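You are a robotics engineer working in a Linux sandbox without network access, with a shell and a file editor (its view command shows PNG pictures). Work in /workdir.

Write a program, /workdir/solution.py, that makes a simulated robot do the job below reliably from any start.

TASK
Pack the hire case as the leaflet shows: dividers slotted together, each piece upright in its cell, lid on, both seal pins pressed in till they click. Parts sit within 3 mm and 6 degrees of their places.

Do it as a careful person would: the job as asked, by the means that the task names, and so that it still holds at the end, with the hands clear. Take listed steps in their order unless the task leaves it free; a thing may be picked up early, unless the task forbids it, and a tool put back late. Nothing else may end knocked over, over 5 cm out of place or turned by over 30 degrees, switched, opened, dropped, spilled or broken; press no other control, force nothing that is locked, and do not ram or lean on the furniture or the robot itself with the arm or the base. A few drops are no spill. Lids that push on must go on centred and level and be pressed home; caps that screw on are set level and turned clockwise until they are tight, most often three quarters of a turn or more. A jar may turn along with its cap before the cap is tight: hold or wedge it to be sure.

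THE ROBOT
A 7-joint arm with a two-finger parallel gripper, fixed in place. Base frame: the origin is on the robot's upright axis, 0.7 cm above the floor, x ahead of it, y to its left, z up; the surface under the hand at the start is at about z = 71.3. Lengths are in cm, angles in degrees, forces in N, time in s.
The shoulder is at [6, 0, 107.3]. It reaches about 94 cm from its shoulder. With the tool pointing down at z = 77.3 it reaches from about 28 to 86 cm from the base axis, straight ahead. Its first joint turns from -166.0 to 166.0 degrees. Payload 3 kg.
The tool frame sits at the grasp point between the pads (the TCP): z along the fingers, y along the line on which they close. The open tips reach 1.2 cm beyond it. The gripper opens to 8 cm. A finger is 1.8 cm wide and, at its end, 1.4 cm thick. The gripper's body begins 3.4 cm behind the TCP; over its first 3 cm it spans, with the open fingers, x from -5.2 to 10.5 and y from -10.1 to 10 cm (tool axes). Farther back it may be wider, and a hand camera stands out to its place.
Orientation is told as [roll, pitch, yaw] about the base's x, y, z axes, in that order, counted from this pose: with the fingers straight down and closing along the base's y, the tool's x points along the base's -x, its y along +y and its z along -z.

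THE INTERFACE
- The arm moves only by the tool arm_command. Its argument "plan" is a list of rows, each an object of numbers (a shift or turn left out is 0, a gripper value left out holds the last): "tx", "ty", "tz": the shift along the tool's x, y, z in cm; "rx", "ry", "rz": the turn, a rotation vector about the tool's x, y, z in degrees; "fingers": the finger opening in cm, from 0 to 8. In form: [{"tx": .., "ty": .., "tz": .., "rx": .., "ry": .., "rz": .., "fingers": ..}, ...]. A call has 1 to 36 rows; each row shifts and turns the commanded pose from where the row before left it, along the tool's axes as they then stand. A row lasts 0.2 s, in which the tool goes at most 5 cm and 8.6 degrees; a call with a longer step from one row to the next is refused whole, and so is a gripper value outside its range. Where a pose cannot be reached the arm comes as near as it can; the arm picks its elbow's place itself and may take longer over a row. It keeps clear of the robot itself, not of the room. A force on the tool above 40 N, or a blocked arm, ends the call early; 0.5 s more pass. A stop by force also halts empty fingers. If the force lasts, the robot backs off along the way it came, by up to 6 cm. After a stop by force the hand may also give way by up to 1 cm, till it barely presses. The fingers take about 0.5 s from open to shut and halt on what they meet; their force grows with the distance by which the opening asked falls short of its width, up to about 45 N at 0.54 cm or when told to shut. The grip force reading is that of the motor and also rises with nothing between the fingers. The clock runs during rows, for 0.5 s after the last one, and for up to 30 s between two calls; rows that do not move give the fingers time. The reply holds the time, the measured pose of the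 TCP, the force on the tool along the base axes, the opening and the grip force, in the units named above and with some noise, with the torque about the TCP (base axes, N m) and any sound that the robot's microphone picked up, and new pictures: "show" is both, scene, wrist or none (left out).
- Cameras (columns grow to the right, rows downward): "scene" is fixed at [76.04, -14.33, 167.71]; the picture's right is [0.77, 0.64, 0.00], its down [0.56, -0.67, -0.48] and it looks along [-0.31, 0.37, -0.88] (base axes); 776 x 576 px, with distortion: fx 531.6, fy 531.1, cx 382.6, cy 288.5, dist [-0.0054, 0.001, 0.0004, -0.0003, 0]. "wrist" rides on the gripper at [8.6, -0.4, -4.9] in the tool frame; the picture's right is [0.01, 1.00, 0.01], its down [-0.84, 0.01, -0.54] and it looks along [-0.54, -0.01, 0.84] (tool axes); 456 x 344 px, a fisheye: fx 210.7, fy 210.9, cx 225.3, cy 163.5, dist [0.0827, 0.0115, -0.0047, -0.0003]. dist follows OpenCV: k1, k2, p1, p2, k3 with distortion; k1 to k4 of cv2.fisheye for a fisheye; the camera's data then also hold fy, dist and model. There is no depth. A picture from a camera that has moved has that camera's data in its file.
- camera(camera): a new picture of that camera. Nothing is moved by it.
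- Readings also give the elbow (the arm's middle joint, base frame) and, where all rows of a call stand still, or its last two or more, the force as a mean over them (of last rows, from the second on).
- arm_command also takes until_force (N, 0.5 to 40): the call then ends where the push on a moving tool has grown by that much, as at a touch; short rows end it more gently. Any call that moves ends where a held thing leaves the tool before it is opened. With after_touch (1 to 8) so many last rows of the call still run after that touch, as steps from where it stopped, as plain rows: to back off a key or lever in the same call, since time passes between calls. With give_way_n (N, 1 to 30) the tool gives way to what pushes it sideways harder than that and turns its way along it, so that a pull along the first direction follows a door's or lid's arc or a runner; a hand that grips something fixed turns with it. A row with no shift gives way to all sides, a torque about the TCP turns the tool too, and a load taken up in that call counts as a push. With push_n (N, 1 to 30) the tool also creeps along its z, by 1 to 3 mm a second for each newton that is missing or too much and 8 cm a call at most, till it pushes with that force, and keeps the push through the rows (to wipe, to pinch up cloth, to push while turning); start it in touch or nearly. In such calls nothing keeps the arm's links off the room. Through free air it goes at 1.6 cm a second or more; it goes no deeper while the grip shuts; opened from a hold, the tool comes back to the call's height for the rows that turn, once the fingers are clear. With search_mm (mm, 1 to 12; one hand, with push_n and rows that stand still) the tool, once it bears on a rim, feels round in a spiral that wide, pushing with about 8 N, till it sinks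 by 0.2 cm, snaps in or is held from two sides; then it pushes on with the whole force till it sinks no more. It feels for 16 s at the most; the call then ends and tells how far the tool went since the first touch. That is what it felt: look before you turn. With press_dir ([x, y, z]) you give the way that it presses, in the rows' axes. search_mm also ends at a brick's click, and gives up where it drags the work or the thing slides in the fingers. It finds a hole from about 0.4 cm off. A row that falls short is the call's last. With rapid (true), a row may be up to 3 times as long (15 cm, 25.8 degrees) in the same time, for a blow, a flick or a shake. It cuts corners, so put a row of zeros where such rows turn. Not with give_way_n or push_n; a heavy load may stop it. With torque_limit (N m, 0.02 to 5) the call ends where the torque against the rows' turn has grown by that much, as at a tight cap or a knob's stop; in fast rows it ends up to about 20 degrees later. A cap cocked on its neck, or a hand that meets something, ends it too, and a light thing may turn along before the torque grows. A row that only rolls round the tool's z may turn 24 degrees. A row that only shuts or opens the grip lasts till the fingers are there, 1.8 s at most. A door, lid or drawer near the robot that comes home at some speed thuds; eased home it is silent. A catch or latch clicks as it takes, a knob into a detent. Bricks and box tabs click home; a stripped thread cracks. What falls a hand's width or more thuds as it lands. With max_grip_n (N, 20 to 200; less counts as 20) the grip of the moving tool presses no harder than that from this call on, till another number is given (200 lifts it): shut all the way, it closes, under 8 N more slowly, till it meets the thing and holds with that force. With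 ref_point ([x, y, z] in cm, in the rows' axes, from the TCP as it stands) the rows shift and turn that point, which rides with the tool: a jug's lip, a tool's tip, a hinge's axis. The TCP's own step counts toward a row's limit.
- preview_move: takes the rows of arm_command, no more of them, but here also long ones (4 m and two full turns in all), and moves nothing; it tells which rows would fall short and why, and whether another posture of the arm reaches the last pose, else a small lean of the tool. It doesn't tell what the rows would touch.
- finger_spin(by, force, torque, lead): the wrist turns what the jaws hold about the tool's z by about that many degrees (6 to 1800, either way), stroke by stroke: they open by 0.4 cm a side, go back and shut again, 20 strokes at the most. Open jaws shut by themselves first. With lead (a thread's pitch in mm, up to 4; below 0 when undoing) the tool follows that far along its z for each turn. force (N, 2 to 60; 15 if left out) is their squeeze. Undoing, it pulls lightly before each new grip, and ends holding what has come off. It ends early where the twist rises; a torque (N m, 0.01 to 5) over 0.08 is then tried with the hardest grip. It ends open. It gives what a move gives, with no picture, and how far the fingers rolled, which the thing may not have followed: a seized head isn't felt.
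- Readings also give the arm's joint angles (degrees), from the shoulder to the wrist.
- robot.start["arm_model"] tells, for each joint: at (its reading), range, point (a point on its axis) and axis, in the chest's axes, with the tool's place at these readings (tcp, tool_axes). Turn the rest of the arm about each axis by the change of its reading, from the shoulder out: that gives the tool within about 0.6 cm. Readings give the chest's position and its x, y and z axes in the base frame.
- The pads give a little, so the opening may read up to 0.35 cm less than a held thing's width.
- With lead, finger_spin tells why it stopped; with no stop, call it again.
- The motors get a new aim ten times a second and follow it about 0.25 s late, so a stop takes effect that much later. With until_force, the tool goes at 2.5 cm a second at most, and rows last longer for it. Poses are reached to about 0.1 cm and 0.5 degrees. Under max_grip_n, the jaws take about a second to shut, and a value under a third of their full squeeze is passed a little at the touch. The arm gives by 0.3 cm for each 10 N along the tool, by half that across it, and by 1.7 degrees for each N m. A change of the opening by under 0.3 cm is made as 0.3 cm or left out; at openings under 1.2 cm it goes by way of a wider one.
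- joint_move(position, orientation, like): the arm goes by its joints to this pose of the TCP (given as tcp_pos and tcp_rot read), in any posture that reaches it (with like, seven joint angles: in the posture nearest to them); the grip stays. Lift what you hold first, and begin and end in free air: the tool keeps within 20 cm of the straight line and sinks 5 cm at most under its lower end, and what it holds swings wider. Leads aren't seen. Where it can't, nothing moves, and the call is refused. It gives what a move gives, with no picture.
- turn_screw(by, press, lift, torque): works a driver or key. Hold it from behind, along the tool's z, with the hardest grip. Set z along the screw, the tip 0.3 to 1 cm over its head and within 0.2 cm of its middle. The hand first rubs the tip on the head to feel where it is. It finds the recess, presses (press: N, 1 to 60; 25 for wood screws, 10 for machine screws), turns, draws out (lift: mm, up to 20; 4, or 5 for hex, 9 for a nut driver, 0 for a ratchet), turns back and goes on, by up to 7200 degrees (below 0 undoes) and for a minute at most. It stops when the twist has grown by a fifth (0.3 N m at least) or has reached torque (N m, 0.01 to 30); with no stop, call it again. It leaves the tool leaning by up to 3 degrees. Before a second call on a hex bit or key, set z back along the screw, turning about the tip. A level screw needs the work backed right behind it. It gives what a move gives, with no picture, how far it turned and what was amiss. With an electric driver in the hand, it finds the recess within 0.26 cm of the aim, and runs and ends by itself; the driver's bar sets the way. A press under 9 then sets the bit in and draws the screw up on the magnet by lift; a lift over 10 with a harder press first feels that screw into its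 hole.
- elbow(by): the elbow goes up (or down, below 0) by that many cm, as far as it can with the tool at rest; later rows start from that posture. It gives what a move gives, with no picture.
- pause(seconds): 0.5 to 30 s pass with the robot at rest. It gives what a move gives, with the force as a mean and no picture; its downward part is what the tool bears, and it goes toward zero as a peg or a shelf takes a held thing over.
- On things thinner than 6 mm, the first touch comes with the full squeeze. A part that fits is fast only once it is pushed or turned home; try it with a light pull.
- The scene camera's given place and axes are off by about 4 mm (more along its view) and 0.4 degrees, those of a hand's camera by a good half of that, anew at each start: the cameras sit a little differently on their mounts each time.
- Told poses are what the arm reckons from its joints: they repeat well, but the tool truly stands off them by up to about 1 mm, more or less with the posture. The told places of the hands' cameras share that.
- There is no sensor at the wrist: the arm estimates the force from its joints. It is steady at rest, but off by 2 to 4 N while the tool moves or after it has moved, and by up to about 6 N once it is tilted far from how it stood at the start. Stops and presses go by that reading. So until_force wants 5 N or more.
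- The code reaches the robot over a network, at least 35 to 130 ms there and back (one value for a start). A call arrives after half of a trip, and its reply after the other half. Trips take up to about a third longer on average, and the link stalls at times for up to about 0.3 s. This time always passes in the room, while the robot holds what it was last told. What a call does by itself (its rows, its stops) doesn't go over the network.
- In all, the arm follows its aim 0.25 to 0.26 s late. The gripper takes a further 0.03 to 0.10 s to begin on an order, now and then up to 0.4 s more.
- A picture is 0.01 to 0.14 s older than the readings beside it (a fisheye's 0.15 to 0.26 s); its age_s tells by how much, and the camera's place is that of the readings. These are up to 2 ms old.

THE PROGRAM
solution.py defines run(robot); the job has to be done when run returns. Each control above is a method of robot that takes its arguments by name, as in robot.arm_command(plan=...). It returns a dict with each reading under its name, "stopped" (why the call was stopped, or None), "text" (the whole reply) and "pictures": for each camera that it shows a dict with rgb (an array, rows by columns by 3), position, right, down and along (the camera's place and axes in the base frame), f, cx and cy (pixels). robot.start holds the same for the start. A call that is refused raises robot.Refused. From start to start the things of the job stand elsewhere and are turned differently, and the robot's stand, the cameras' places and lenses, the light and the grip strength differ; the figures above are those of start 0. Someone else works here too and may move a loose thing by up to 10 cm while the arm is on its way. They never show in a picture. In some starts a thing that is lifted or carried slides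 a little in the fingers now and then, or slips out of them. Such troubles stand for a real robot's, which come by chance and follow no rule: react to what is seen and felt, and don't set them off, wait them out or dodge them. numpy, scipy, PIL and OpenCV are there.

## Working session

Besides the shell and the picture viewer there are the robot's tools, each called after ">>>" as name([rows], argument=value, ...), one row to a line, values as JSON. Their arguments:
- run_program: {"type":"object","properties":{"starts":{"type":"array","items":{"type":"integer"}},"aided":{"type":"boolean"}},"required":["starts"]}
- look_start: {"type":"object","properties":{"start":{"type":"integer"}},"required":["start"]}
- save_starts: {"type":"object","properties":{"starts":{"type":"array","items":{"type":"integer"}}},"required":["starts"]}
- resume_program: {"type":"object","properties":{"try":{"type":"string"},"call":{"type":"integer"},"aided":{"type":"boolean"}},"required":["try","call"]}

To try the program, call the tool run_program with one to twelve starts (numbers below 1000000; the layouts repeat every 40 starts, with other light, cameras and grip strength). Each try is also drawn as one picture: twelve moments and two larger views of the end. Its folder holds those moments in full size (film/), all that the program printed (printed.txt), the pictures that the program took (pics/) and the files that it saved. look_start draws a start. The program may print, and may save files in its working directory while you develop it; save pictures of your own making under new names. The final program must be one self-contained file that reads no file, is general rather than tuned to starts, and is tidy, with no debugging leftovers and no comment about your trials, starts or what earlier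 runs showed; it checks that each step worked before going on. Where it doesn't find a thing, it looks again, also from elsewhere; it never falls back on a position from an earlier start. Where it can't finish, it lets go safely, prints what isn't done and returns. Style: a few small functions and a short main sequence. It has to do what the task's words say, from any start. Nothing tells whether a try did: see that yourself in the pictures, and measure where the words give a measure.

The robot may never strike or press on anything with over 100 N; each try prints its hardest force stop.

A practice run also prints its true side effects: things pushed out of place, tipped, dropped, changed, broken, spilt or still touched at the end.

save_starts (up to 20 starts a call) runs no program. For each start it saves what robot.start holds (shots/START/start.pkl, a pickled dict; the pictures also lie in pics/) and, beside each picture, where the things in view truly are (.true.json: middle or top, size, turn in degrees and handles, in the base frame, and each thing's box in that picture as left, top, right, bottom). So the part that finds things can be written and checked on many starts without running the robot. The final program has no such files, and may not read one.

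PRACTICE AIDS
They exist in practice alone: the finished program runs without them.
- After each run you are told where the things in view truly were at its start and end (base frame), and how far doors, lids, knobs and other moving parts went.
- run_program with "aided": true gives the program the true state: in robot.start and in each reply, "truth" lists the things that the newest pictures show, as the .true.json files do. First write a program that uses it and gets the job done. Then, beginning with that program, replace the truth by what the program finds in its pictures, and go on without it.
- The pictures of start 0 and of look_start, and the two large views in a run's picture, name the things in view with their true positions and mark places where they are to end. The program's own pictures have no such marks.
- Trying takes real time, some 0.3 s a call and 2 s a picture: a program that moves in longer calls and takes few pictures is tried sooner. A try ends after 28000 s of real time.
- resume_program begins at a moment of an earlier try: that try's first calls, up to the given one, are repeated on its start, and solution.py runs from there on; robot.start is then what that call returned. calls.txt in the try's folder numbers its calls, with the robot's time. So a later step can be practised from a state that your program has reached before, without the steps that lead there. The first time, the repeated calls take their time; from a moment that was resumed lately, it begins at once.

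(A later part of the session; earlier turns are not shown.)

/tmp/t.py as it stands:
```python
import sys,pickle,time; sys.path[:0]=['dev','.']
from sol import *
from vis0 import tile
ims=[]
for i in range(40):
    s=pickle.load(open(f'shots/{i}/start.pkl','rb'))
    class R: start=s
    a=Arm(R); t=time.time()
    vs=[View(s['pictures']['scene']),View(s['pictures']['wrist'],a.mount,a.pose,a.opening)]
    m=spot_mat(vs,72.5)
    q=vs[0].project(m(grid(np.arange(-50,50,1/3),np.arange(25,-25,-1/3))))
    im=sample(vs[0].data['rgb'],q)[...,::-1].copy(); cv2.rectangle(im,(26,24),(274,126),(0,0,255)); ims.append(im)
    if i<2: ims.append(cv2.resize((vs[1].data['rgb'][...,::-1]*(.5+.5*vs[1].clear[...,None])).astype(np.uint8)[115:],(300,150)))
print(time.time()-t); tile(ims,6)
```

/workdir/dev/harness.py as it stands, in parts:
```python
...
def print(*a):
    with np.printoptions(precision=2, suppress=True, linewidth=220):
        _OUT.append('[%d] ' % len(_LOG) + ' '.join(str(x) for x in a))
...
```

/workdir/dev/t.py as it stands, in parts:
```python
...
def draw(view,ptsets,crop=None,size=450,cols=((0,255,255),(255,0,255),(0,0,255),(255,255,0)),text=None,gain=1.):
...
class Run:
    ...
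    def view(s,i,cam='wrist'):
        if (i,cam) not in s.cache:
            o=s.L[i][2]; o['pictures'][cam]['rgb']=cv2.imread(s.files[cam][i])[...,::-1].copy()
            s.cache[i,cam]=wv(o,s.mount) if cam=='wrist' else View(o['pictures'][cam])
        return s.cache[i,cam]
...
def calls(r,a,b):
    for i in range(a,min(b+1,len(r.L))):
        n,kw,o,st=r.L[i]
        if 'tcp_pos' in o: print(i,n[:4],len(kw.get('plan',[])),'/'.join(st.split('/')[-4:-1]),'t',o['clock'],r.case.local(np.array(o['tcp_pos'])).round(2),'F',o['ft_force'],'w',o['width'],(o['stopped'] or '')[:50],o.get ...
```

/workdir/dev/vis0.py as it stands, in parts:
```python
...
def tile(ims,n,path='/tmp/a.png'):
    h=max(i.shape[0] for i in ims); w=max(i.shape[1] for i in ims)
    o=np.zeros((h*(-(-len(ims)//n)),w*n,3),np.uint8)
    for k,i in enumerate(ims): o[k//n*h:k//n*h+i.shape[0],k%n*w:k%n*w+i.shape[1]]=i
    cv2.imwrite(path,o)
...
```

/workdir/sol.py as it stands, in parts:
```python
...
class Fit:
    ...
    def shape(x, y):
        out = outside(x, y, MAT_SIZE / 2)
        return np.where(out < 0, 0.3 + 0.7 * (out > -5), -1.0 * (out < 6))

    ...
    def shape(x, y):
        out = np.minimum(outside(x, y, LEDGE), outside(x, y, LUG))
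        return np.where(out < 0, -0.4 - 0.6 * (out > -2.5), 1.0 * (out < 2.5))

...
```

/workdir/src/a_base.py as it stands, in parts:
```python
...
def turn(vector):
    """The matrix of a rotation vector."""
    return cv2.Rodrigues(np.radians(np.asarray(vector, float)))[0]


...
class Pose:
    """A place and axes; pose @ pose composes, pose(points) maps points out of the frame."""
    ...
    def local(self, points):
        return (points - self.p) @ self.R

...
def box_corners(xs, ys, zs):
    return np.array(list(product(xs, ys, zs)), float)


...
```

```bash
cd /workdir && cat > /tmp/a.py <<'E'
exec(open('dev/t.py').read())
ims=[]
for name,ids in (('016_start3',(120,121,122,168,169,170)),('016_start8',(43,44,77,78,79)),('016_start37',(57,58,59))):
    r=Run(name); print(name,[i for i in r.idx if ids[0]-6<i<ids[-1]+2])
    for i in ids:
        j=max(k for k in r.idx if k<i)
        ims.append(draw(r.view(j),[],size=456,text='%s %d'%(name[4:],j),gain=1.2))
tile(ims[:15],cols=4) if 'cols' in tile.__code__.co_varnames else tile(ims,4)
r=Run('016_start8'); calls(r,43,72)
E
python3 /tmp/a.py; grep -n "def tile" -A8 dev/vis0.py
```

```text
016_start3 [116, 117, 118, 119, 120, 121, 123, 124, 126, 127, 128, 129, 130, 131, 133, 134, 140, 149, 164, 165, 166, 167, 168, 169, 171]
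016_start8 [39, 40, 42, 43, 49, 58, 73, 74, 75, 76, 77, 78, 80]
016_start37 [53, 54, 55, 56, 57, 58, 60]
43 arm_ 6 look_at/look_from/follow t 117.0 [-34.44 -12.88  13.69] F [2.0, -0.4, 2.1] w 8.0   P
44 arm_ 9 take_divider/go/follow t 119.4 [-31.14 -11.33   8.98] F [2.6, -0.7, 0.7] w 0.8   
45 arm_ 8 lower/feel/follow t 121.6 [-31.1  -11.37   5.13] F [2.8, -1.1, 2.3] w 0.8   
46 arm_ 7 lower/feel/follow t 123.6 [-31.02 -11.37   3.05] F [0.7, -2.2, 1.5] w 0.8   
47 arm_ 6 take/close_on/grip t 125.6 [-31.03 -11.32   3.07] F [1.2, -0.8, 1.5] w 0.28   
48 arm_ 7 take_divider/shift/follow t 127.6 [-31.01 -11.37   6.07] F [0.7, -2.1, 1.5] w 0.28   
49 arm_ 15 insert_divider/look_from/follow t 131.2 [-0.02  0.04 16.93] F [-0.1, 0.2, 3.4] w 0.28   P
50 arm_ 4 insert_divider/go/follow t 132.6 [-1.86 -2.9  12.01] F [0.6, -1.5, 2.0] w 0.28   
51 arm_ 3 lower/feel/follow t 133.8 [-1.86 -2.89 11.02] F [0.8, -0.8, 1.7] w 0.28   
52 arm_ 7 lower/feel/follow t 135.8 [-1.87 -2.91  8.95] F [1.2, -1.0, 1.4] w 0.28   
53 arm_ 6 insert_divider/feel/follow t 137.6 [-1.88 -2.89  7.64] F [1.1, -1.7, 0.1] w 0.28   
54 arm_ 2 insert_divider/feel/follow t 138.6 [-1.64 -2.96  7.63] F [2.2, -1.4, 0.8] w 0.28   
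55 arm_ 4 insert_divider/feel/follow t 140.4 [-1.82 -2.91  7.16] F [2.1, -2.5, 1.0] w 0.28 stopped in row 4: the force on the tool changed by  
56 arm_ 3 insert_divider/feel/follow t 141.8 [-1.85 -2.87  6.96] F [1.6, -3.0, 1.5] w 0.28 stopped in row 3: the force on the tool changed by  
57 arm_ 23 sink/feel/follow t 143.5 [-1.77 -2.85  6.61] F [0.7, -2.0, 1.3] w 0.28 stopped in row 5: the force on the tool changed by  
58 arm_ 8 insert_divider/look_from/follow t 145.7 [-0.16 -0.04 17.09] F [1.5, -1.2, 1.7] w 0.28   P
59 arm_ 4 insert_divider/go/follow t 147.1 [-1.94 -2.89 12.05] F [0.2, 0.6, 0.8] w 0.28   
60 arm_ 3 lower/feel/follow t 148.3 [-1.94 -2.9  11.06] F [-0.2, -0.5, 2.3] w 0.28   
61 arm_ 7 lower/feel/follow t 150.3 [-1.86 -2.87  9.07] F [-0.5, -1.5, 2.0] w 0.28   
62 arm_ 6 insert_divider/feel/follow t 152.1 [-1.8  -2.86  7.77] F [-1.2, -1.4, -0.3] w 0.28   
63 arm_ 2 insert_divider/feel/follow t 153.1 [-1.55 -2.92  7.77] F [-1.1, -0.8, -0.9] w 0.28   
64 arm_ 4 insert_divider/feel/follow t 154.5 [-1.79 -2.89  6.98] F [-0.5, -1.4, 0.5] w 0.28   
65 arm_ 2 insert_divider/feel/follow t 155.5 [-1.78 -2.86  6.69] F [0.1, -1.3, 1.6] w 0.28   
66 arm_ 23 sink/feel/follow t 157.3 [-1.71 -2.87  6.07] F [1.3, -2.6, 0.8] w 0.28 stopped in row 6: the force on the tool changed by  
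67 arm_ 13 let_go/go/follow t 160.5 [-31.11 -11.41  11.83] F [2.4, -0.9, 2.1] w 0.28   
68 arm_ 14 lower/feel/follow t 163.9 [-31.11 -11.35   5.48] F [2.1, -3.6, 4.6] w 0.28   
69 arm_ 7 lower/feel/follow t 166.0 [-31.06 -11.36   3.92] F [1.8, -2.6, 0.8] w 0.28 stopped in row 7: the force on the tool changed by  
70 arm_ 4 let_go/release/grip t 167.6 [-30.98 -11.4    4.03] F [1.3, -3.1, 0.4] w 0.76   
71 arm_ 5 release/shift/follow t 169.2 [-31.04 -11.42   7.04] F [2.1, -0.6, 1.4] w 0.76   
72 arm_ 4 let_go/go/follow t 170.6 [-31.05 -11.37  15.1 ] F [1.5, -1.7, 1.4] w 0.76   
41:def tile(ims,n,path='/tmp/a.png'):
42-    h=max(i.shape[0] for i in ims); w=max(i.shape[1] for i in ims)
43-    o=np.zeros((h*(-(-len(ims)//n)),w*n,3),np.uint8)
44-    for k,i in enumerate(ims): o[k//n*h:k//n*h+i.shape[0],k%n*w:k%n*w+i.shape[1]]=i
45-    cv2.imwrite(path,o)
46-def free(q):
47-    x,y=q[...,0],q[...,1]
48-    return (x>5)&(x<450)&(y>5)&(y<222)&(np.hypot(x-228,y-170)<250)|((abs(x-232)<68)&(y>5)&(y<300))
49-def seg(a,b,n):
```

View /tmp/a.png

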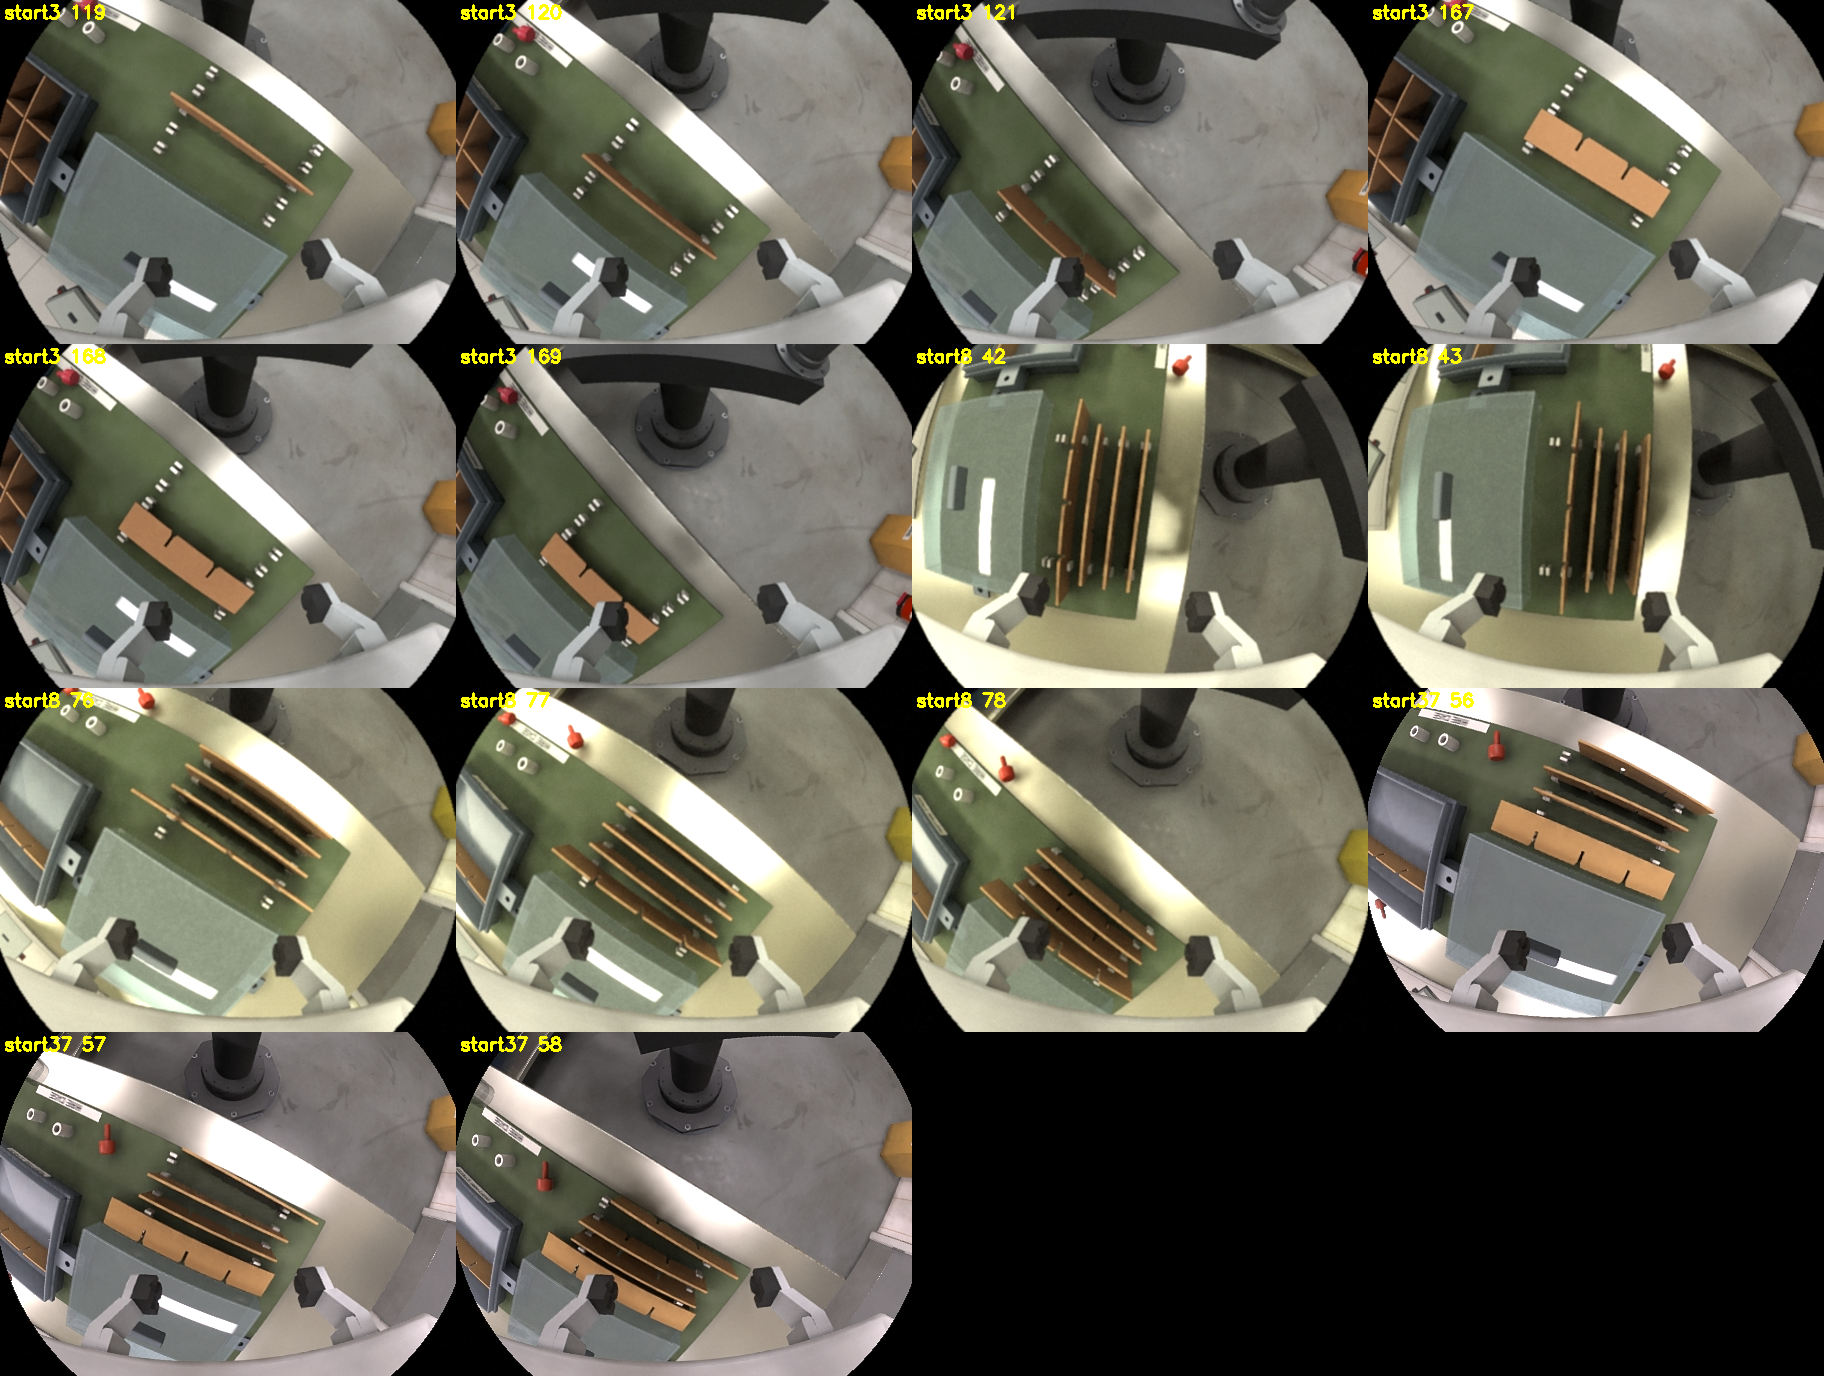

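```bash
cd /workdir
for k in 24 21 23; do echo "=== $k"; cut -c1-330 runs/016_start$k/out.txt | tail -n +4 | tail -26; done
```

```text
=== 24
[20] store [-29.46   2.68  -0.14] [(23.4, array([-31.27,  -9.47]), np.float64(0.92)), (23.4, array([-30.32, -11.15]), np.float64(0.95)), (17.4, array([-31.24, -14.78]), np.float64(0.99)), (17.4, array([-31.26, -17.43]), np.float64(1.0)), (17.4, array([-29.33, -20.54]), np.float64(0.9))]
[25]   shoved [-4.67  0.02 -0.06] [0.7, -0.6, -0.2]
[31] store [-29.45   2.68  -0.15] [(23.4, array([-30.32, -11.12]), np.float64(0.97)), (17.4, array([-33.66,  -9.44]), np.float64(0.83)), (17.4, array([-31.26, -14.74]), np.float64(1.0)), (17.4, array([-31.27, -17.41]), np.float64(1.0)), (17.4, array([-29.35, -20.52]), np.float64(0.79))]
[34] divider 23.4 grasp [7.67 0.   3.36] 1.6 relook [ 0.01 -0.01  0.  ] 0.96
[37] TROUBLE something is in the hand's way
[40]   seen [-0.1   0.11  0.63] [0.   0.74 0.06] 0.1
[44] store [-29.41   2.62  -0.14] [(23.4, array([-30.28, -11.18]), np.float64(0.91)), (17.4, array([-33.57,  -9.49]), np.float64(0.83)), (17.4, array([-31.24, -17.47]), np.float64(1.0)), (17.4, array([-31.21, -14.8 ]), np.float64(0.99)), (17.4, array([-29.3 , -20.58]), np.float64(0.94))]
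[47] divider 23.4 grasp [7.67 0.   3.36] 1.6 relook [-0.   -0.01  0.  ] 0.96
[50] TROUBLE something is in the hand's way
[53]   seen [-0.24  0.09  0.9 ] [ 0.   -2.88 -0.09] 0.12
[57] store [-29.4    2.64  -0.13] [(23.4, array([-30.29, -11.14]), np.float64(0.93)), (17.4, array([-31.21, -17.42]), np.float64(0.99)), (17.4, array([-33.67,  -9.47]), np.float64(0.82)), (17.4, array([-31.21, -14.76]), np.float64(1.0)), (17.4, array([-29.23, -20.52]), np.float64(0.74))]
[60] divider 23.4 grasp [7.67 0.   3.36] 1.6 relook [ 0.03 -0.04  0.  ] 0.94
[63] TROUBLE something is in the hand's way
[66]   seen [-0.12  0.08  0.89] [ 0.   -1.95  0.13] 0.13
[70] store [-29.4    2.64  -0.14] [(23.4, array([-30.27, -11.17]), np.float64(0.93)), (17.4, array([-33.83,  -9.5 ]), np.float64(0.81)), (17.4, array([-31.25, -17.45]), np.float64(0.94)), (17.4, array([-29.33, -20.55]), np.float64(0.93)), (17.4, array([-31.25, -14.79]), np.float64(0.95))]
[73] divider 23.4 grasp [7.67 0.   3.36] 1.6 relook [ 0.03 -0.04  0.  ] 0.95
[76] TROUBLE something is in the hand's way
[79]   seen [-0.17  0.06  0.93] [ 0.   -2.69 -0.19] 0.12
[83] store [-29.4    2.62  -0.14] [(23.4, array([-30.28, -11.17]), np.float64(0.89)), (17.4, array([-33.55,  -9.5 ]), np.float64(0.81)), (17.4, array([-31.22, -17.46]), np.float64(1.0)), (17.4, array([-31.21, -14.79]), np.float64(1.0)), (17.4, array([-29.29, -20.58]), np.float64(0.79))]
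[86] divider 23.4 grasp [7.67 0.   3.36] 1.6 relook [ 0.   -0.01  0.  ] 0.96
[89] TROUBLE something is in the hand's way
[92]   seen [0.25 0.06 0.83] [0.   2.6  0.07] 0.14
[92] Stopped because something is in the hand's way. Not done: dividers, pieces, lid, seal pins.
cpu 12 calls 96 pics 57
=== 21
[412]   down [0.16 0.01 0.  ] [-0.06 -0.   -0.1 ] 3.8
[417] pin [29.47 -6.3   1.21] 150 90 0.99
[418]   grasp [ 0.5 -0.   0.6] [ 8.39 70.06 74.75 91.35  0.   -0.  ] 2.1 1.6 0.0
[428]   down [ 0.2   0.01 -0.02] [-0.06 -0.2  -0.1 ] 1.97
[432] pin [29.46 -6.35  1.2 ] -179 90 0.98
[433]   relook [ 0.   -0.04 -0.  ] [0.04 0.   0.  ] 1.0
[439] TROUBLE stopped in row 6: the held thing left the tool; the commanded pose is now the measured one
[443]   seen [-0.15  0.08  1.  ] 0.04
[447] pin [26.39 -7.1   1.05] 49 90 0.49
[448]   grasp [0.5 0.  0.6] [  9.66  68.39  74.59 -10.57   0.    -0.  ] 2.1 1.6 0.0
[455] TROUBLE stopped in row 15: the held thing left the tool; the commanded pose is now the measured one
[459]   seen [ 0.11  0.17 -0.02] 0.04
[463] pin [28.33 -6.21  1.08] -162 90 0.49
[464]   relook [ 0.   -0.05  0.02] [2.41 0.   0.  ] 0.41
[464] TROUBLE the pin has moved
[466]   seen [-0.17  0.22  1.12] 0.09
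[470] pin [28.32 -6.24  1.06] -164 90 0.52
[471]   relook [ 0.   -0.04  0.03] [1.56 0.   0.  ] 0.4
[471] TROUBLE the pin has moved
[473]   seen [-0.15  0.13  1.03] 0.02
[477] pin [28.3  -6.2   1.06] -161 90 0.47
[478]   relook [ 0.   -0.12 -0.02] [0.37 0.   0.  ] 0.42
[478] TROUBLE the pin has moved
[480]   seen [-0.03  0.02  1.47] 0.04
[480] Stopped because the pin has moved. Not done: seal pins.
cpu 29 calls 484 pics 147
=== 23
[374]   grasp [ 0.5  -0.01  0.57] [ 38.68  37.1   74.13 106.42   0.     0.  ] 2.0 1.6 0.0
[384]   down [-0.01  0.04 -0.01] [-0.04 -0.31  0.12] 1.92
[388] pin [28.06 -4.8   1.2 ] -179 90 1.0
[389]   relook [ 0.   -0.01 -0.01] [0.07 0.   0.  ] 1.0
[390] TROUBLE stopped in row 5: the arm was blocked (forearm on something outside); the commanded pose is now the measured one
[392]   seen [-0.21  0.08  1.12] 0.05
[396] pin [28.06 -4.8   1.25] -179 90 1.0
[397]   relook [ 0.   -0.   -0.02] [0.06 0.   0.  ] 1.0
[398] TROUBLE stopped in row 6: the arm was blocked (forearm on something outside); the commanded pose is now the measured one
[400]   seen [0.05 0.23 1.55] 0.11
[404] pin [28.07 -4.81  1.27] -179 90 1.0
[405]   relook [ 0.   -0.   -0.02] [0.25 0.   0.  ] 1.0
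[407] TROUBLE stopped in row 2: the arm was blocked (forearm on something outside); the commanded pose is now the measured one
[409]   seen [0.14 0.42 1.57] 0.16
[413] pin [28.09 -4.77  1.2 ] -179 90 1.0
[414]   relook [ 0.   -0.05 -0.02] [0.48 0.   0.  ] 1.0
[416] TROUBLE stopped in row 4: the arm was blocked (forearm on something outside); the commanded pose is now the measured one
[418]   seen [-0.09  0.33  1.12] 0.11
[422] pin [28.06 -4.81  1.24] -178 90 1.0
[423]   relook [ 0.    0.01 -0.01] [0.22 0.   0.  ] 0.98
[429]   in hand [-0.11 -0.01 -0.06] [-0.12  1.34 -0.  ] 1.0 [ 18.49  64.97  79.   112.94  36.74  15.55]
[432]   down [0.02 0.13 0.47] [-0.08  0.   -0.07] 1.9
[435]   seen [0.12 0.03 0.69] 1.0
[439]   pressed [ 0.04 -0.02 -0.03] snap
[440] The case is packed and sealed.
cpu 23 calls 444 pics 133
```

```bash
cd /workdir && cat > /tmp/a.py <<'E'
exec(open('dev/t.py').read())
r=Run('016_start23'); calls(r,385,392)
for i in range(380,420):
    o=r.L[i][2]
    if 'joint angles' in o and (o['stopped'] or i<392): print(i,o['joint angles'],o['elbow'],o['tcp_pos'],o['tcp_rot'])
r=Run('016_start24'); calls(r,30,38)
E
python3 /tmp/a.py
```

```text
385 arm_ 5 release/shift/follow t 897.1 [28.04 -6.07  4.8 ] F [-1.2, -2.7, -0.4] w 3.22   
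386 arm_ 30 look_at/look_from/follow t 903.6 [29.84 -4.56 11.54] F [-1.5, -3.0, 1.7] w 8.01   P
387 arm_ 25 look_at/look_from/follow t 909.2 [25.48 -5.42 11.49] F [0.6, -1.5, 2.9] w 8.01   P
388 arm_ 18 take_pin/look_from/follow t 913.6 [27.53 -5.91  6.55] F [-2.3, -2.1, 2.2] w 4.99   P
389 arm_ 6 lower/feel/follow t 915.9 [27.48 -6.42  6.37] F [0.4, -2.5, -1.0] w 4.99 stopped in row 5: the arm was blocked (forearm on   
390 arm_ 4 let_go/go/follow t 917.3 [27.45 -6.45 14.99] F [-1.5, -1.6, -0.5] w 4.99   
391 arm_ 14 look_at/look_from/follow t 920.9 [13.58 -0.65 12.68] F [-1.4, -3.1, 2.2] w 8.01   P
392 arm_ 17 look_at/look_from/follow t 924.9 [ -7.56 -13.28  18.94] F [0.0, -2.6, 1.0] w 8.01   P
380 [35.2, 49.8, -33.3, 95.9, 38.9, 47.6, -149.6] [31.99, 12.8, 122.39] [72.08, 7.61, 79.26] [-0.7, -2.9, 132.8]
381 [34.1, 51.7, -32.0, 95.1, 39.5, 46.3, -150.0] [32.59, 12.7, 121.39] [72.09, 7.54, 77.45] [-0.6, -2.9, 132.8]
382 [33.1, 53.9, -30.5, 93.9, 40.1, 44.9, -150.1] [33.2, 12.7, 120.2] [72.17, 7.74, 75.47] [-0.6, -2.9, 132.8]
383 [32.8, 54.3, -30.1, 93.6, 40.1, 44.6, -150.1] [33.28, 12.69, 120.01] [72.2, 7.76, 75.03] [-0.6, -2.9, 132.8]
384 [32.8, 54.3, -30.1, 93.6, 40.1, 44.6, -150.1] [33.31, 12.71, 119.9] [72.21, 7.76, 75.03] [-0.6, -2.9, 132.8]
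385 [33.6, 50.8, -31.3, 95.1, 38.1, 46.4, -149.0] [32.51, 12.41, 121.79] [72.25, 7.78, 78.04] [-0.6, -2.9, 132.8]
386 [38.4, 62.3, -51.7, 74.2, 48.5, 80.4, -3.3] [33.79, 13.8, 117.51] [74.58, 7.49, 84.78] [0.0, 14.1, -13.5]
387 [52.7, 47.6, -46.2, 102.6, 26.9, 43.7, -109.2] [27.2, 18.0, 124.4] [70.99, 10.11, 84.73] [-0.1, 14.0, 106.6]
388 [68.7, 70.3, -57.0, 112.9, 12.9, 9.5, -103.5] [23.8, 26.6, 113.71] [72.02, 8.27, 79.79] [-0.3, 50.0, 132.5]
389 [68.8, 70.1, -56.8, 114.1, 12.7, 8.0, -102.7] [23.7, 26.59, 113.79] [71.61, 7.96, 79.61] [-1.4, 50.1, 131.6]
390 [73.1, 60.3, -63.2, 118.5, 8.4, 12.0, -106.3] [21.62, 25.91, 119.71] [71.57, 7.96, 88.23] [-1.4, 50.0, 131.6]
391 [56.0, 39.8, -38.8, 104.8, 29.0, 46.2, -108.3] [24.4, 18.01, 127.5] [66.43, 22.09, 85.92] [0.0, 3.2, 111.4]
397 [68.1, 70.3, -56.2, 113.6, 9.9, 8.0, -100.6] [24.01, 26.5, 113.57] [71.56, 7.93, 78.88] [-0.4, 50.1, 132.5]
406 [67.2, 70.2, -55.6, 113.3, 6.0, 7.4, -96.9] [24.39, 26.21, 113.58] [71.61, 7.98, 78.21] [-0.8, 50.2, 132.3]
415 [65.4, 72.0, -54.2, 110.5, 2.4, 8.0, -93.2] [25.2, 25.9, 112.5] [72.0, 8.29, 76.2] [0.4, 50.1, 133.4]
30 arm_ 6 look_at/look_from/follow t 86.9 [-34.61 -23.93  14.68] F [1.0, 1.4, 0.5] w 8.0   P
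32 arm_ 13 look_at/look_from/follow t 91.2 [-36.01 -19.13  14.11] F [0.0, -0.6, -0.2] w 8.0   P
33 arm_ 6 look_at/look_from/follow t 93.0 [-36.04 -13.7   14.15] F [-0.7, -1.3, 1.2] w 8.0   P
34 arm_ 10 take_divider/go/follow t 95.6 [-22.64 -11.05   8.98] F [0.8, 0.4, 0.8] w 1.6   
35 arm_ 8 lower/feel/follow t 97.7 [-22.66 -11.05   5.26] F [0.2, -0.6, 0.6] w 1.6   
36 arm_ 7 lower/feel/follow t 98.8 [-22.67 -10.96   5.16] F [0.3, 0.2, 1.8] w 1.6 stopped in row 3: the force on the tool changed by  
37 arm_ 4 let_go/go/follow t 100.1 [-22.59 -11.05  15.01] F [-0.3, 0.2, -0.5] w 1.6   
38 arm_ 19 look_at/look_from/follow t 104.9 [ 0.37  8.22 14.97] F [1.5, 0.4, 1.4] w 8.0   P
```

```bash
cd /workdir && cat > /tmp/a.py <<'E'
exec(open('dev/t.py').read())
ims=[]
r=Run('016_start21')
for i in (445,446,461,462,463):
    j=max(k for k in r.idx if k<=i); c=r.case([27.5,-6.5,1])
    ims.append(draw(r.view(j),[],crop=c+box_corners((-3,3),(-3,3),(0,2)),size=380,text='21 %d'%j,gain=1.2))
r=Run('016_start24')
for j in (27,28,29): ims.append(draw(r.view(j),[],size=380,text='24 %d'%j,gain=1.2))
r=Run('016_start8')
for j in (49,58): ims.append(draw(r.view(j),[],size=380,text='8 %d'%j,gain=1.2))
tile(ims,5)
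import collections
for p in sorted(glob.glob('runs/01[56]*')):
    r=Run(p[5:]); m=collections.defaultdict(lambda:999)
    for n,kw,o,st in r.L:
        if 'joint angles' in o:
            k='/'.join(st.split('/')[1:4]); m[k]=min(m[k],o['joint angles'][5])
    print(p,sorted([(v,k[8:]) for k,v in m.items() if v<30])[:4])
E
python3 /tmp/a.py
```

```text
runs/015_start10 [(23.3, 'l/follow'), (29.4, 'w/_command'), (29.8, 'llow/_command')]
runs/015_start19 [(-3.7, 'bring_pin/take_pin'), (0.1, 'bring_cup/take_cup'), (3.1, 'bring_divider/take_divider'), (10.9, 'bring_cup/release')]
runs/015_start22 [(15.7, 'bring_divider/take_divider'), (22.7, 'bring_cup/take_cup'), (29.5, 'bring_divider/<genexpr>'), (29.5, 'bring_divider/release')]
runs/015_start4 [(2.9, 'bring_pin/take_pin'), (6.4, 'bring_cup/release'), (6.4, 'bring_cup/set_down'), (12.8, 'bring_cup/look_from')]
runs/015_start5 [(-22.1, 'bring_pin/take_pin'), (12.7, 'bring_cup/take_cup'), (19.3, 'bring_cup/release'), (19.3, 'bring_cup/set_down')]
runs/015_start6 [(-8.8, 'bring_cup/take_cup'), (8.5, 'bring_divider/take_divider'), (13.0, 'bring_divider/<genexpr>'), (13.0, 'bring_divider/release')]
runs/016_start10 [(-0.1, 'bring_pin/take_pin'), (5.2, 'bring_cup/release'), (5.3, 'bring_cup/set_down'), (9.2, 'bring_divider/take_divider')]
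runs/016_start12 [(-0.6, 'bring_pin/take_pin'), (2.4, 'cup_is_in/look_at'), (5.5, 'bring_cup/release'), (5.8, 'bring_cup/set_down')]
runs/016_start21 [(2.5, 'bring_pin/take_pin'), (3.5, 'bring_cup/release'), (3.6, 'bring_cup/set_down'), (8.7, 'let_go/go')]
runs/016_start22 [(15.7, 'bring_divider/take_divider'), (22.3, 'bring_cup/take_cup'), (29.6, 'bring_divider/<genexpr>'), (29.6, 'bring_divider/release')]
runs/016_start23 [(-11.1, 'bring_pin/take_pin'), (-6.6, 'bring_cup/take_cup'), (8.9, 'bring_divider/take_divider'), (11.9, 'let_go/go')]
runs/016_start24 [(11.8, 'bring_divider/take_divider'), (14.0, 'l/follow'), (21.5, 'w/_command'), (22.1, 'llow/_command')]
runs/016_start27 [(-4.4, 'bring_pin/take_pin'), (-3.7, 'let_go/release'), (-3.7, 'let_go/set_down'), (-2.8, 'bring_pin/look_from')]
runs/016_start3 [(12.8, 'bring_divider/take_divider'), (14.7, 'bring_divider/<genexpr>'), (14.8, 'bring_divider/release'), (15.9, 'l/follow')]
runs/016_start37 [(21.4, 'bring_divider/take_divider'), (27.6, 'l/follow')]
runs/016_start8 []
```

View /tmp/a.png

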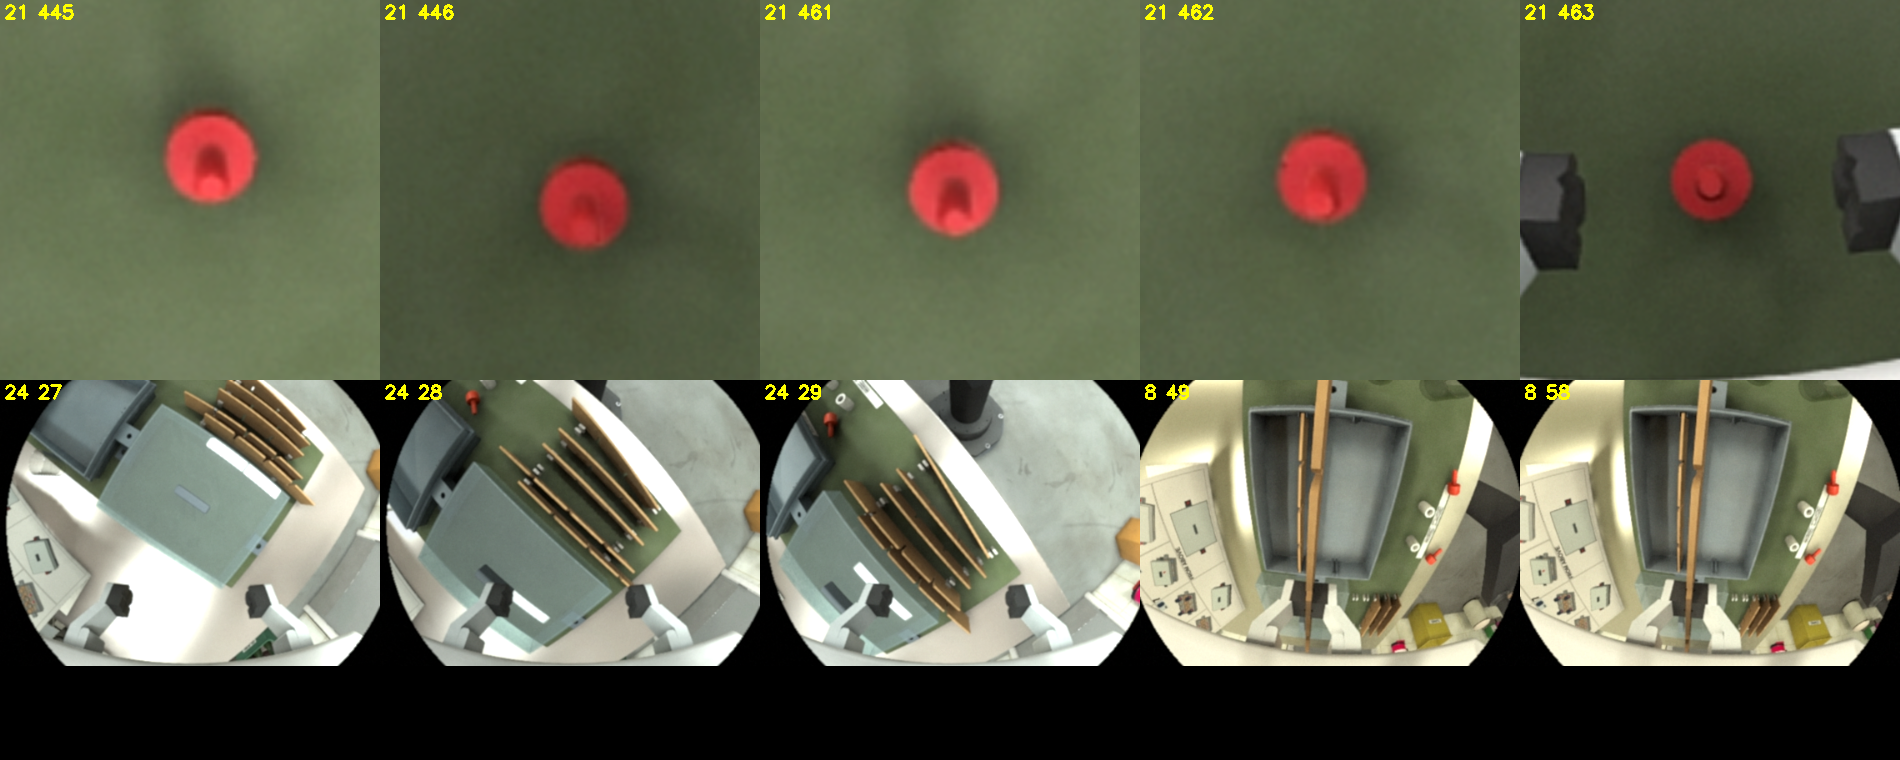

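```bash
cd /workdir && ls runs/016_start23/film && cat > /tmp/a.py <<'E'
exec(open('dev/t.py').read())
ims=[]
r=Run('016_start23')
ims.append(cv2.imread(sorted(glob.glob(r.path+'/pics/*scene.png'))[0]))
f=sorted(glob.glob(r.path+'/film/*'))
im=cv2.imread(f[10]); ims.append(cv2.resize(im,None,fx=776/im.shape[1],fy=776/im.shape[1]))
print(r.L[0][2]['arm_model'])
r=Run('016_start8')
a=[]
for j,c in ((49,(-11.8,-3,2)),(49,(11.8,-3,2)),(74,(-11.8,-3,2)),(74,(11.8,-3,2)),(9,(-11.8,-3,2)),(10,(11.8,-3,2)),(5,(11.8,-3,2)),(7,(-11.8,-3,2))):
    j=max(k for k in r.idx if k<=j)
    a.append(draw(r.view(j),[],crop=r.case(c+box_corners((-1,1),(-2,2),(-2,2.5))),size=288,text='8 %d'%j,gain=1.7))
ims+= [np.vstack([np.hstack(a[:2]),np.hstack(a[2:4])]),np.vstack([np.hstack(a[4:6]),np.hstack(a[6:])])]
tile(ims,2)
E
python3 /tmp/a.py; head -3 runs/016_start8/out.txt
```

```text
00_0s.png
01_39s.png
02_78s.png
03_118s.png
04_174s.png
05_247s.png
06_348s.png
07_488s.png
08_671s.png
09_789s.png
10_925s.png
11_1069s.png
{'at': [11.57, -16.12, -0.03, 146.4, -0.03, 49.76, 11.53], 'range': [[-164.0, 164.0], [-99.0, 99.0], [-164.0, 164.0], [6.0, 174.0], [-164.0, 164.0], [-33.0, 179.0], [-209.0, 119.0]], 'point': [[6.0, 0.0, 0.0], [6.0, 0.0, 0.0], [-2.6, -1.76, 30.36], [5.17, -0.17, 32.65], [39.1, 6.76, 14.12], [39.1, 6.76, 14.12], [47.71, 8.52, 3.41]], 'axis': [[0.0, 0.0, 1.0], [-0.2006, 0.9797, 0.0], [-0.272, -0.0557, 0.9607], [-0.2002, 0.9798, 0.0001], [0.7475, 0.1528, -0.6465], [-0.2006, 0.9797, -0.0003], [-0.0005, -0.0005, -1.0]], 'slides': [False, False, False, False, False, False, False], 'tcp': [47.71, 8.52, -6.59], 'tool_axes': [[-1.0, -0.0007, 0.0005], [-0.0007, 1.0, -0.0005], [-0.0005, -0.0005, -1.0]]}
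[9] case [46.21 52.04 73.45] 0.9637005478415995 0.8489361702127659 [ 0.03  0.05 -0.18  0.15 -0.17 -0.02] leaflet [-12.44  17.27  -2.05]
[15] floor [ 0.    0.   -0.21] [2.2, 0.2, 2.4]
[16] case [46.21 52.04 73.24] 0.9608103454916928 0.8596338273757629 [-0.   -0.06  0.1   0.05 -0.12  0.02] mat [-2.83 -4.25  0.  ] leaflet [-11.78  18.07  -0.6 ]
```

View /tmp/a.png

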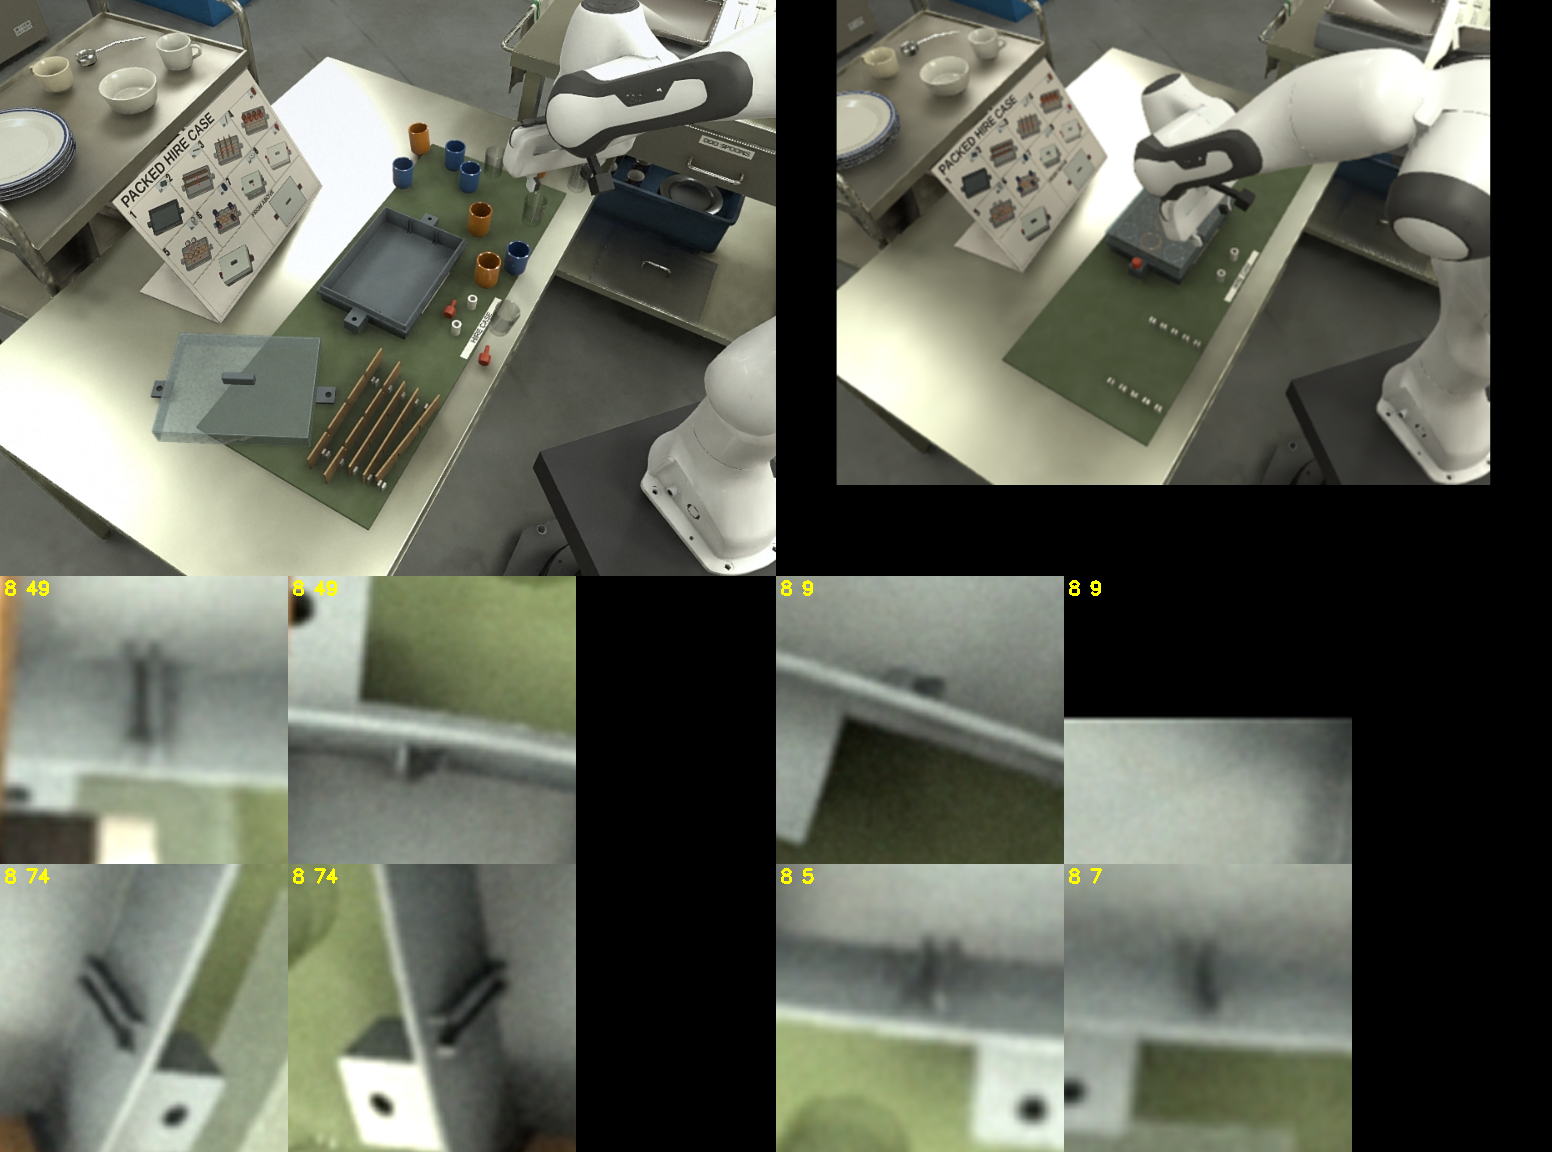

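```bash
cd /workdir && cat >> dev/t.py <<'E'
def fk(r,angles):
    m=r.L[0][2]['arm_model']; ch=np.array(r.L[0][2]['chest position']); T=Pose(np.zeros(3)); pts=[];axs=[]
    for p,a,at,q in zip(m['point'],m['axis'],m['at'],angles):
        p=np.array(p); R=turn(np.array(a)*(q-at)); pts.append(T(p)+ch); axs.append(T.R@a); T=T@Pose(p-R@p,R)
    return np.array(pts+[T(m['tcp'])+ch]),np.array(axs)
E
cat > /tmp/a.py <<'E'
exec(open('dev/t.py').read())
r=Run('016_start23')
for i in (388,389,397,406,415,423,424,425):
    o=r.L[i][2]; P,A=fk(r,o['joint angles']); print(i,o['joint angles'],'wrist',r.case.local(P[4]),'j7',r.case.local(P[6]),'tcp',r.case.local(P[7]),'ax6',A[5]@r.case.R,(o['stopped'] or '')[:30])
print(r.L[389][2]['text'])
for p in sorted(glob.glob('runs/01[56]*')):
    r=Run(p[5:]); J=np.array([o['joint angles'] for n,kw,o,st in r.L if 'joint angles' in o])
    J=J[J[:,5]<8]
    print(p,sorted(set((int(a),int(b/10)*10) for a,b in J[:,5:7]))[:14])
E
python3 /tmp/a.py
```

```text
388 [68.7, 70.3, -57.0, 112.9, 12.9, 9.5, -103.5] wrist [ 10.335 -14.555  18.232] j7 [19.859 -5.993 12.948] tcp [27.521 -5.985  6.522] ax6 [-0.625  0.235 -0.745] 
389 [68.8, 70.1, -56.8, 114.1, 12.7, 8.0, -102.7] wrist [ 10.356 -15.233  18.022] j7 [19.821 -6.582 12.777] tcp [27.494 -6.497  6.365] ax6 [-0.625  0.232 -0.745] stopped in row 5: the arm was 
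397 [68.1, 70.3, -56.2, 113.6, 9.9, 8.0, -100.6] wrist [ 10.535 -15.22   17.608] j7 [19.754 -6.524 12.013] tcp [27.424 -6.48   5.597] ax6 [-0.631  0.184 -0.754] stopped in row 6: the arm was 
406 [67.2, 70.2, -55.6, 113.3, 6.0, 7.4, -96.9] wrist [ 10.866 -15.336  17.328] j7 [19.726 -6.522 11.349] tcp [27.403 -6.447  4.941] ax6 [-0.636  0.123 -0.762] stopped in row 2: the arm was 
415 [65.4, 72.0, -54.2, 110.5, 2.4, 8.0, -93.2] wrist [ 11.276 -14.722  15.859] j7 [19.733 -5.901  9.332] tcp [27.407 -5.872  2.92 ] ax6 [-0.64   0.047 -0.767] stopped in row 4: the arm was 
423 [65.0, 70.2, -54.3, 111.1, -1.7, 8.0, -90.5] wrist [ 11.537 -14.753  16.868] j7 [19.73  -5.895 10.059] tcp [27.399 -5.841  3.642] ax6 [-0.641  0.003 -0.767] 
424 [64.0, 72.8, -53.2, 109.3, -1.4, 7.6, -89.0] wrist [ 11.738 -14.742  14.943] j7 [19.799 -5.905  7.952] tcp [27.465 -5.868  1.532] ax6 [-0.642 -0.021 -0.767] 
425 [64.0, 72.7, -53.2, 109.4, -1.5, 7.6, -89.0] wrist [ 11.744 -14.775  14.987] j7 [19.803 -5.946  7.985] tcp [27.468 -5.916  1.562] ax6 [-0.642 -0.022 -0.767] 
clock: 915.9
tcp_pos: [71.61, 7.96, 79.61]
tcp_rot: [-1.4, 50.1, 131.6]
ft_force: [0.4, -2.5, -1.0]
wrist_torque: [0.04, -0.1, 0.01]
width: 4.99
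grasp_force: 0.1
joint angles: [68.8, 70.1, -56.8, 114.1, 12.7, 8.0, -102.7]
elbow: [23.7, 26.59, 113.79]
joints allow a turn about the tool's z of: [260.0, -160.0]
the forearm leant on something, up to 45 N
chest position: [-0.01, 0.02, 107.31]
chest axes: [[1.0, 0.0, 0.0], [0.0, 1.0, 0.0], [0.0, 0.0, 1.0]]
hardest press of base, trunk or arm so far: 44 N
stops so far: 1
stopped in row 5: the arm was blocked (forearm on something outside); the commanded pose is now the measured one
runs/015_start10 []
runs/015_start19 [(-3, -50), (-2, -50), (-1, -50), (0, -30), (3, -40), (4, -30), (6, -170), (6, -40), (6, -10)]
runs/015_start22 []
runs/015_start4 [(2, -100), (3, -100), (5, -100), (6, 70), (7, -100)]
runs/015_start5 [(-22, -30), (-19, -30), (-18, -30), (-11, -30), (-3, 30), (0, 30), (7, 20)]
runs/015_start6 [(-8, -80), (-4, -70), (0, -60), (3, -50), (4, -70), (4, -50), (7, -70)]
runs/016_start10 [(0, 20), (3, -70), (3, 10), (4, -70), (4, 10), (5, -80), (5, -50)]
runs/016_start12 [(0, -20), (1, -20), (2, -80), (2, -20), (5, -60), (6, -60), (7, -60)]
runs/016_start21 [(2, -50), (3, 40), (5, 40)]
runs/016_start22 []
runs/016_start23 [(-11, -20), (-8, -20), (-7, -20), (-6, -60), (-2, -60), (0, -20), (3, -130), (6, -130), (7, -90), (7, -80)]
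runs/016_start24 []
runs/016_start27 [(-4, -60), (-3, -60), (-3, -50), (-2, -60), (0, -60), (0, -50), (2, -60), (3, -40), (5, -60), (5, -40), (5, 30), (6, -40), (6, -30)]
runs/016_start3 []
runs/016_start37 []
runs/016_start8 []
```

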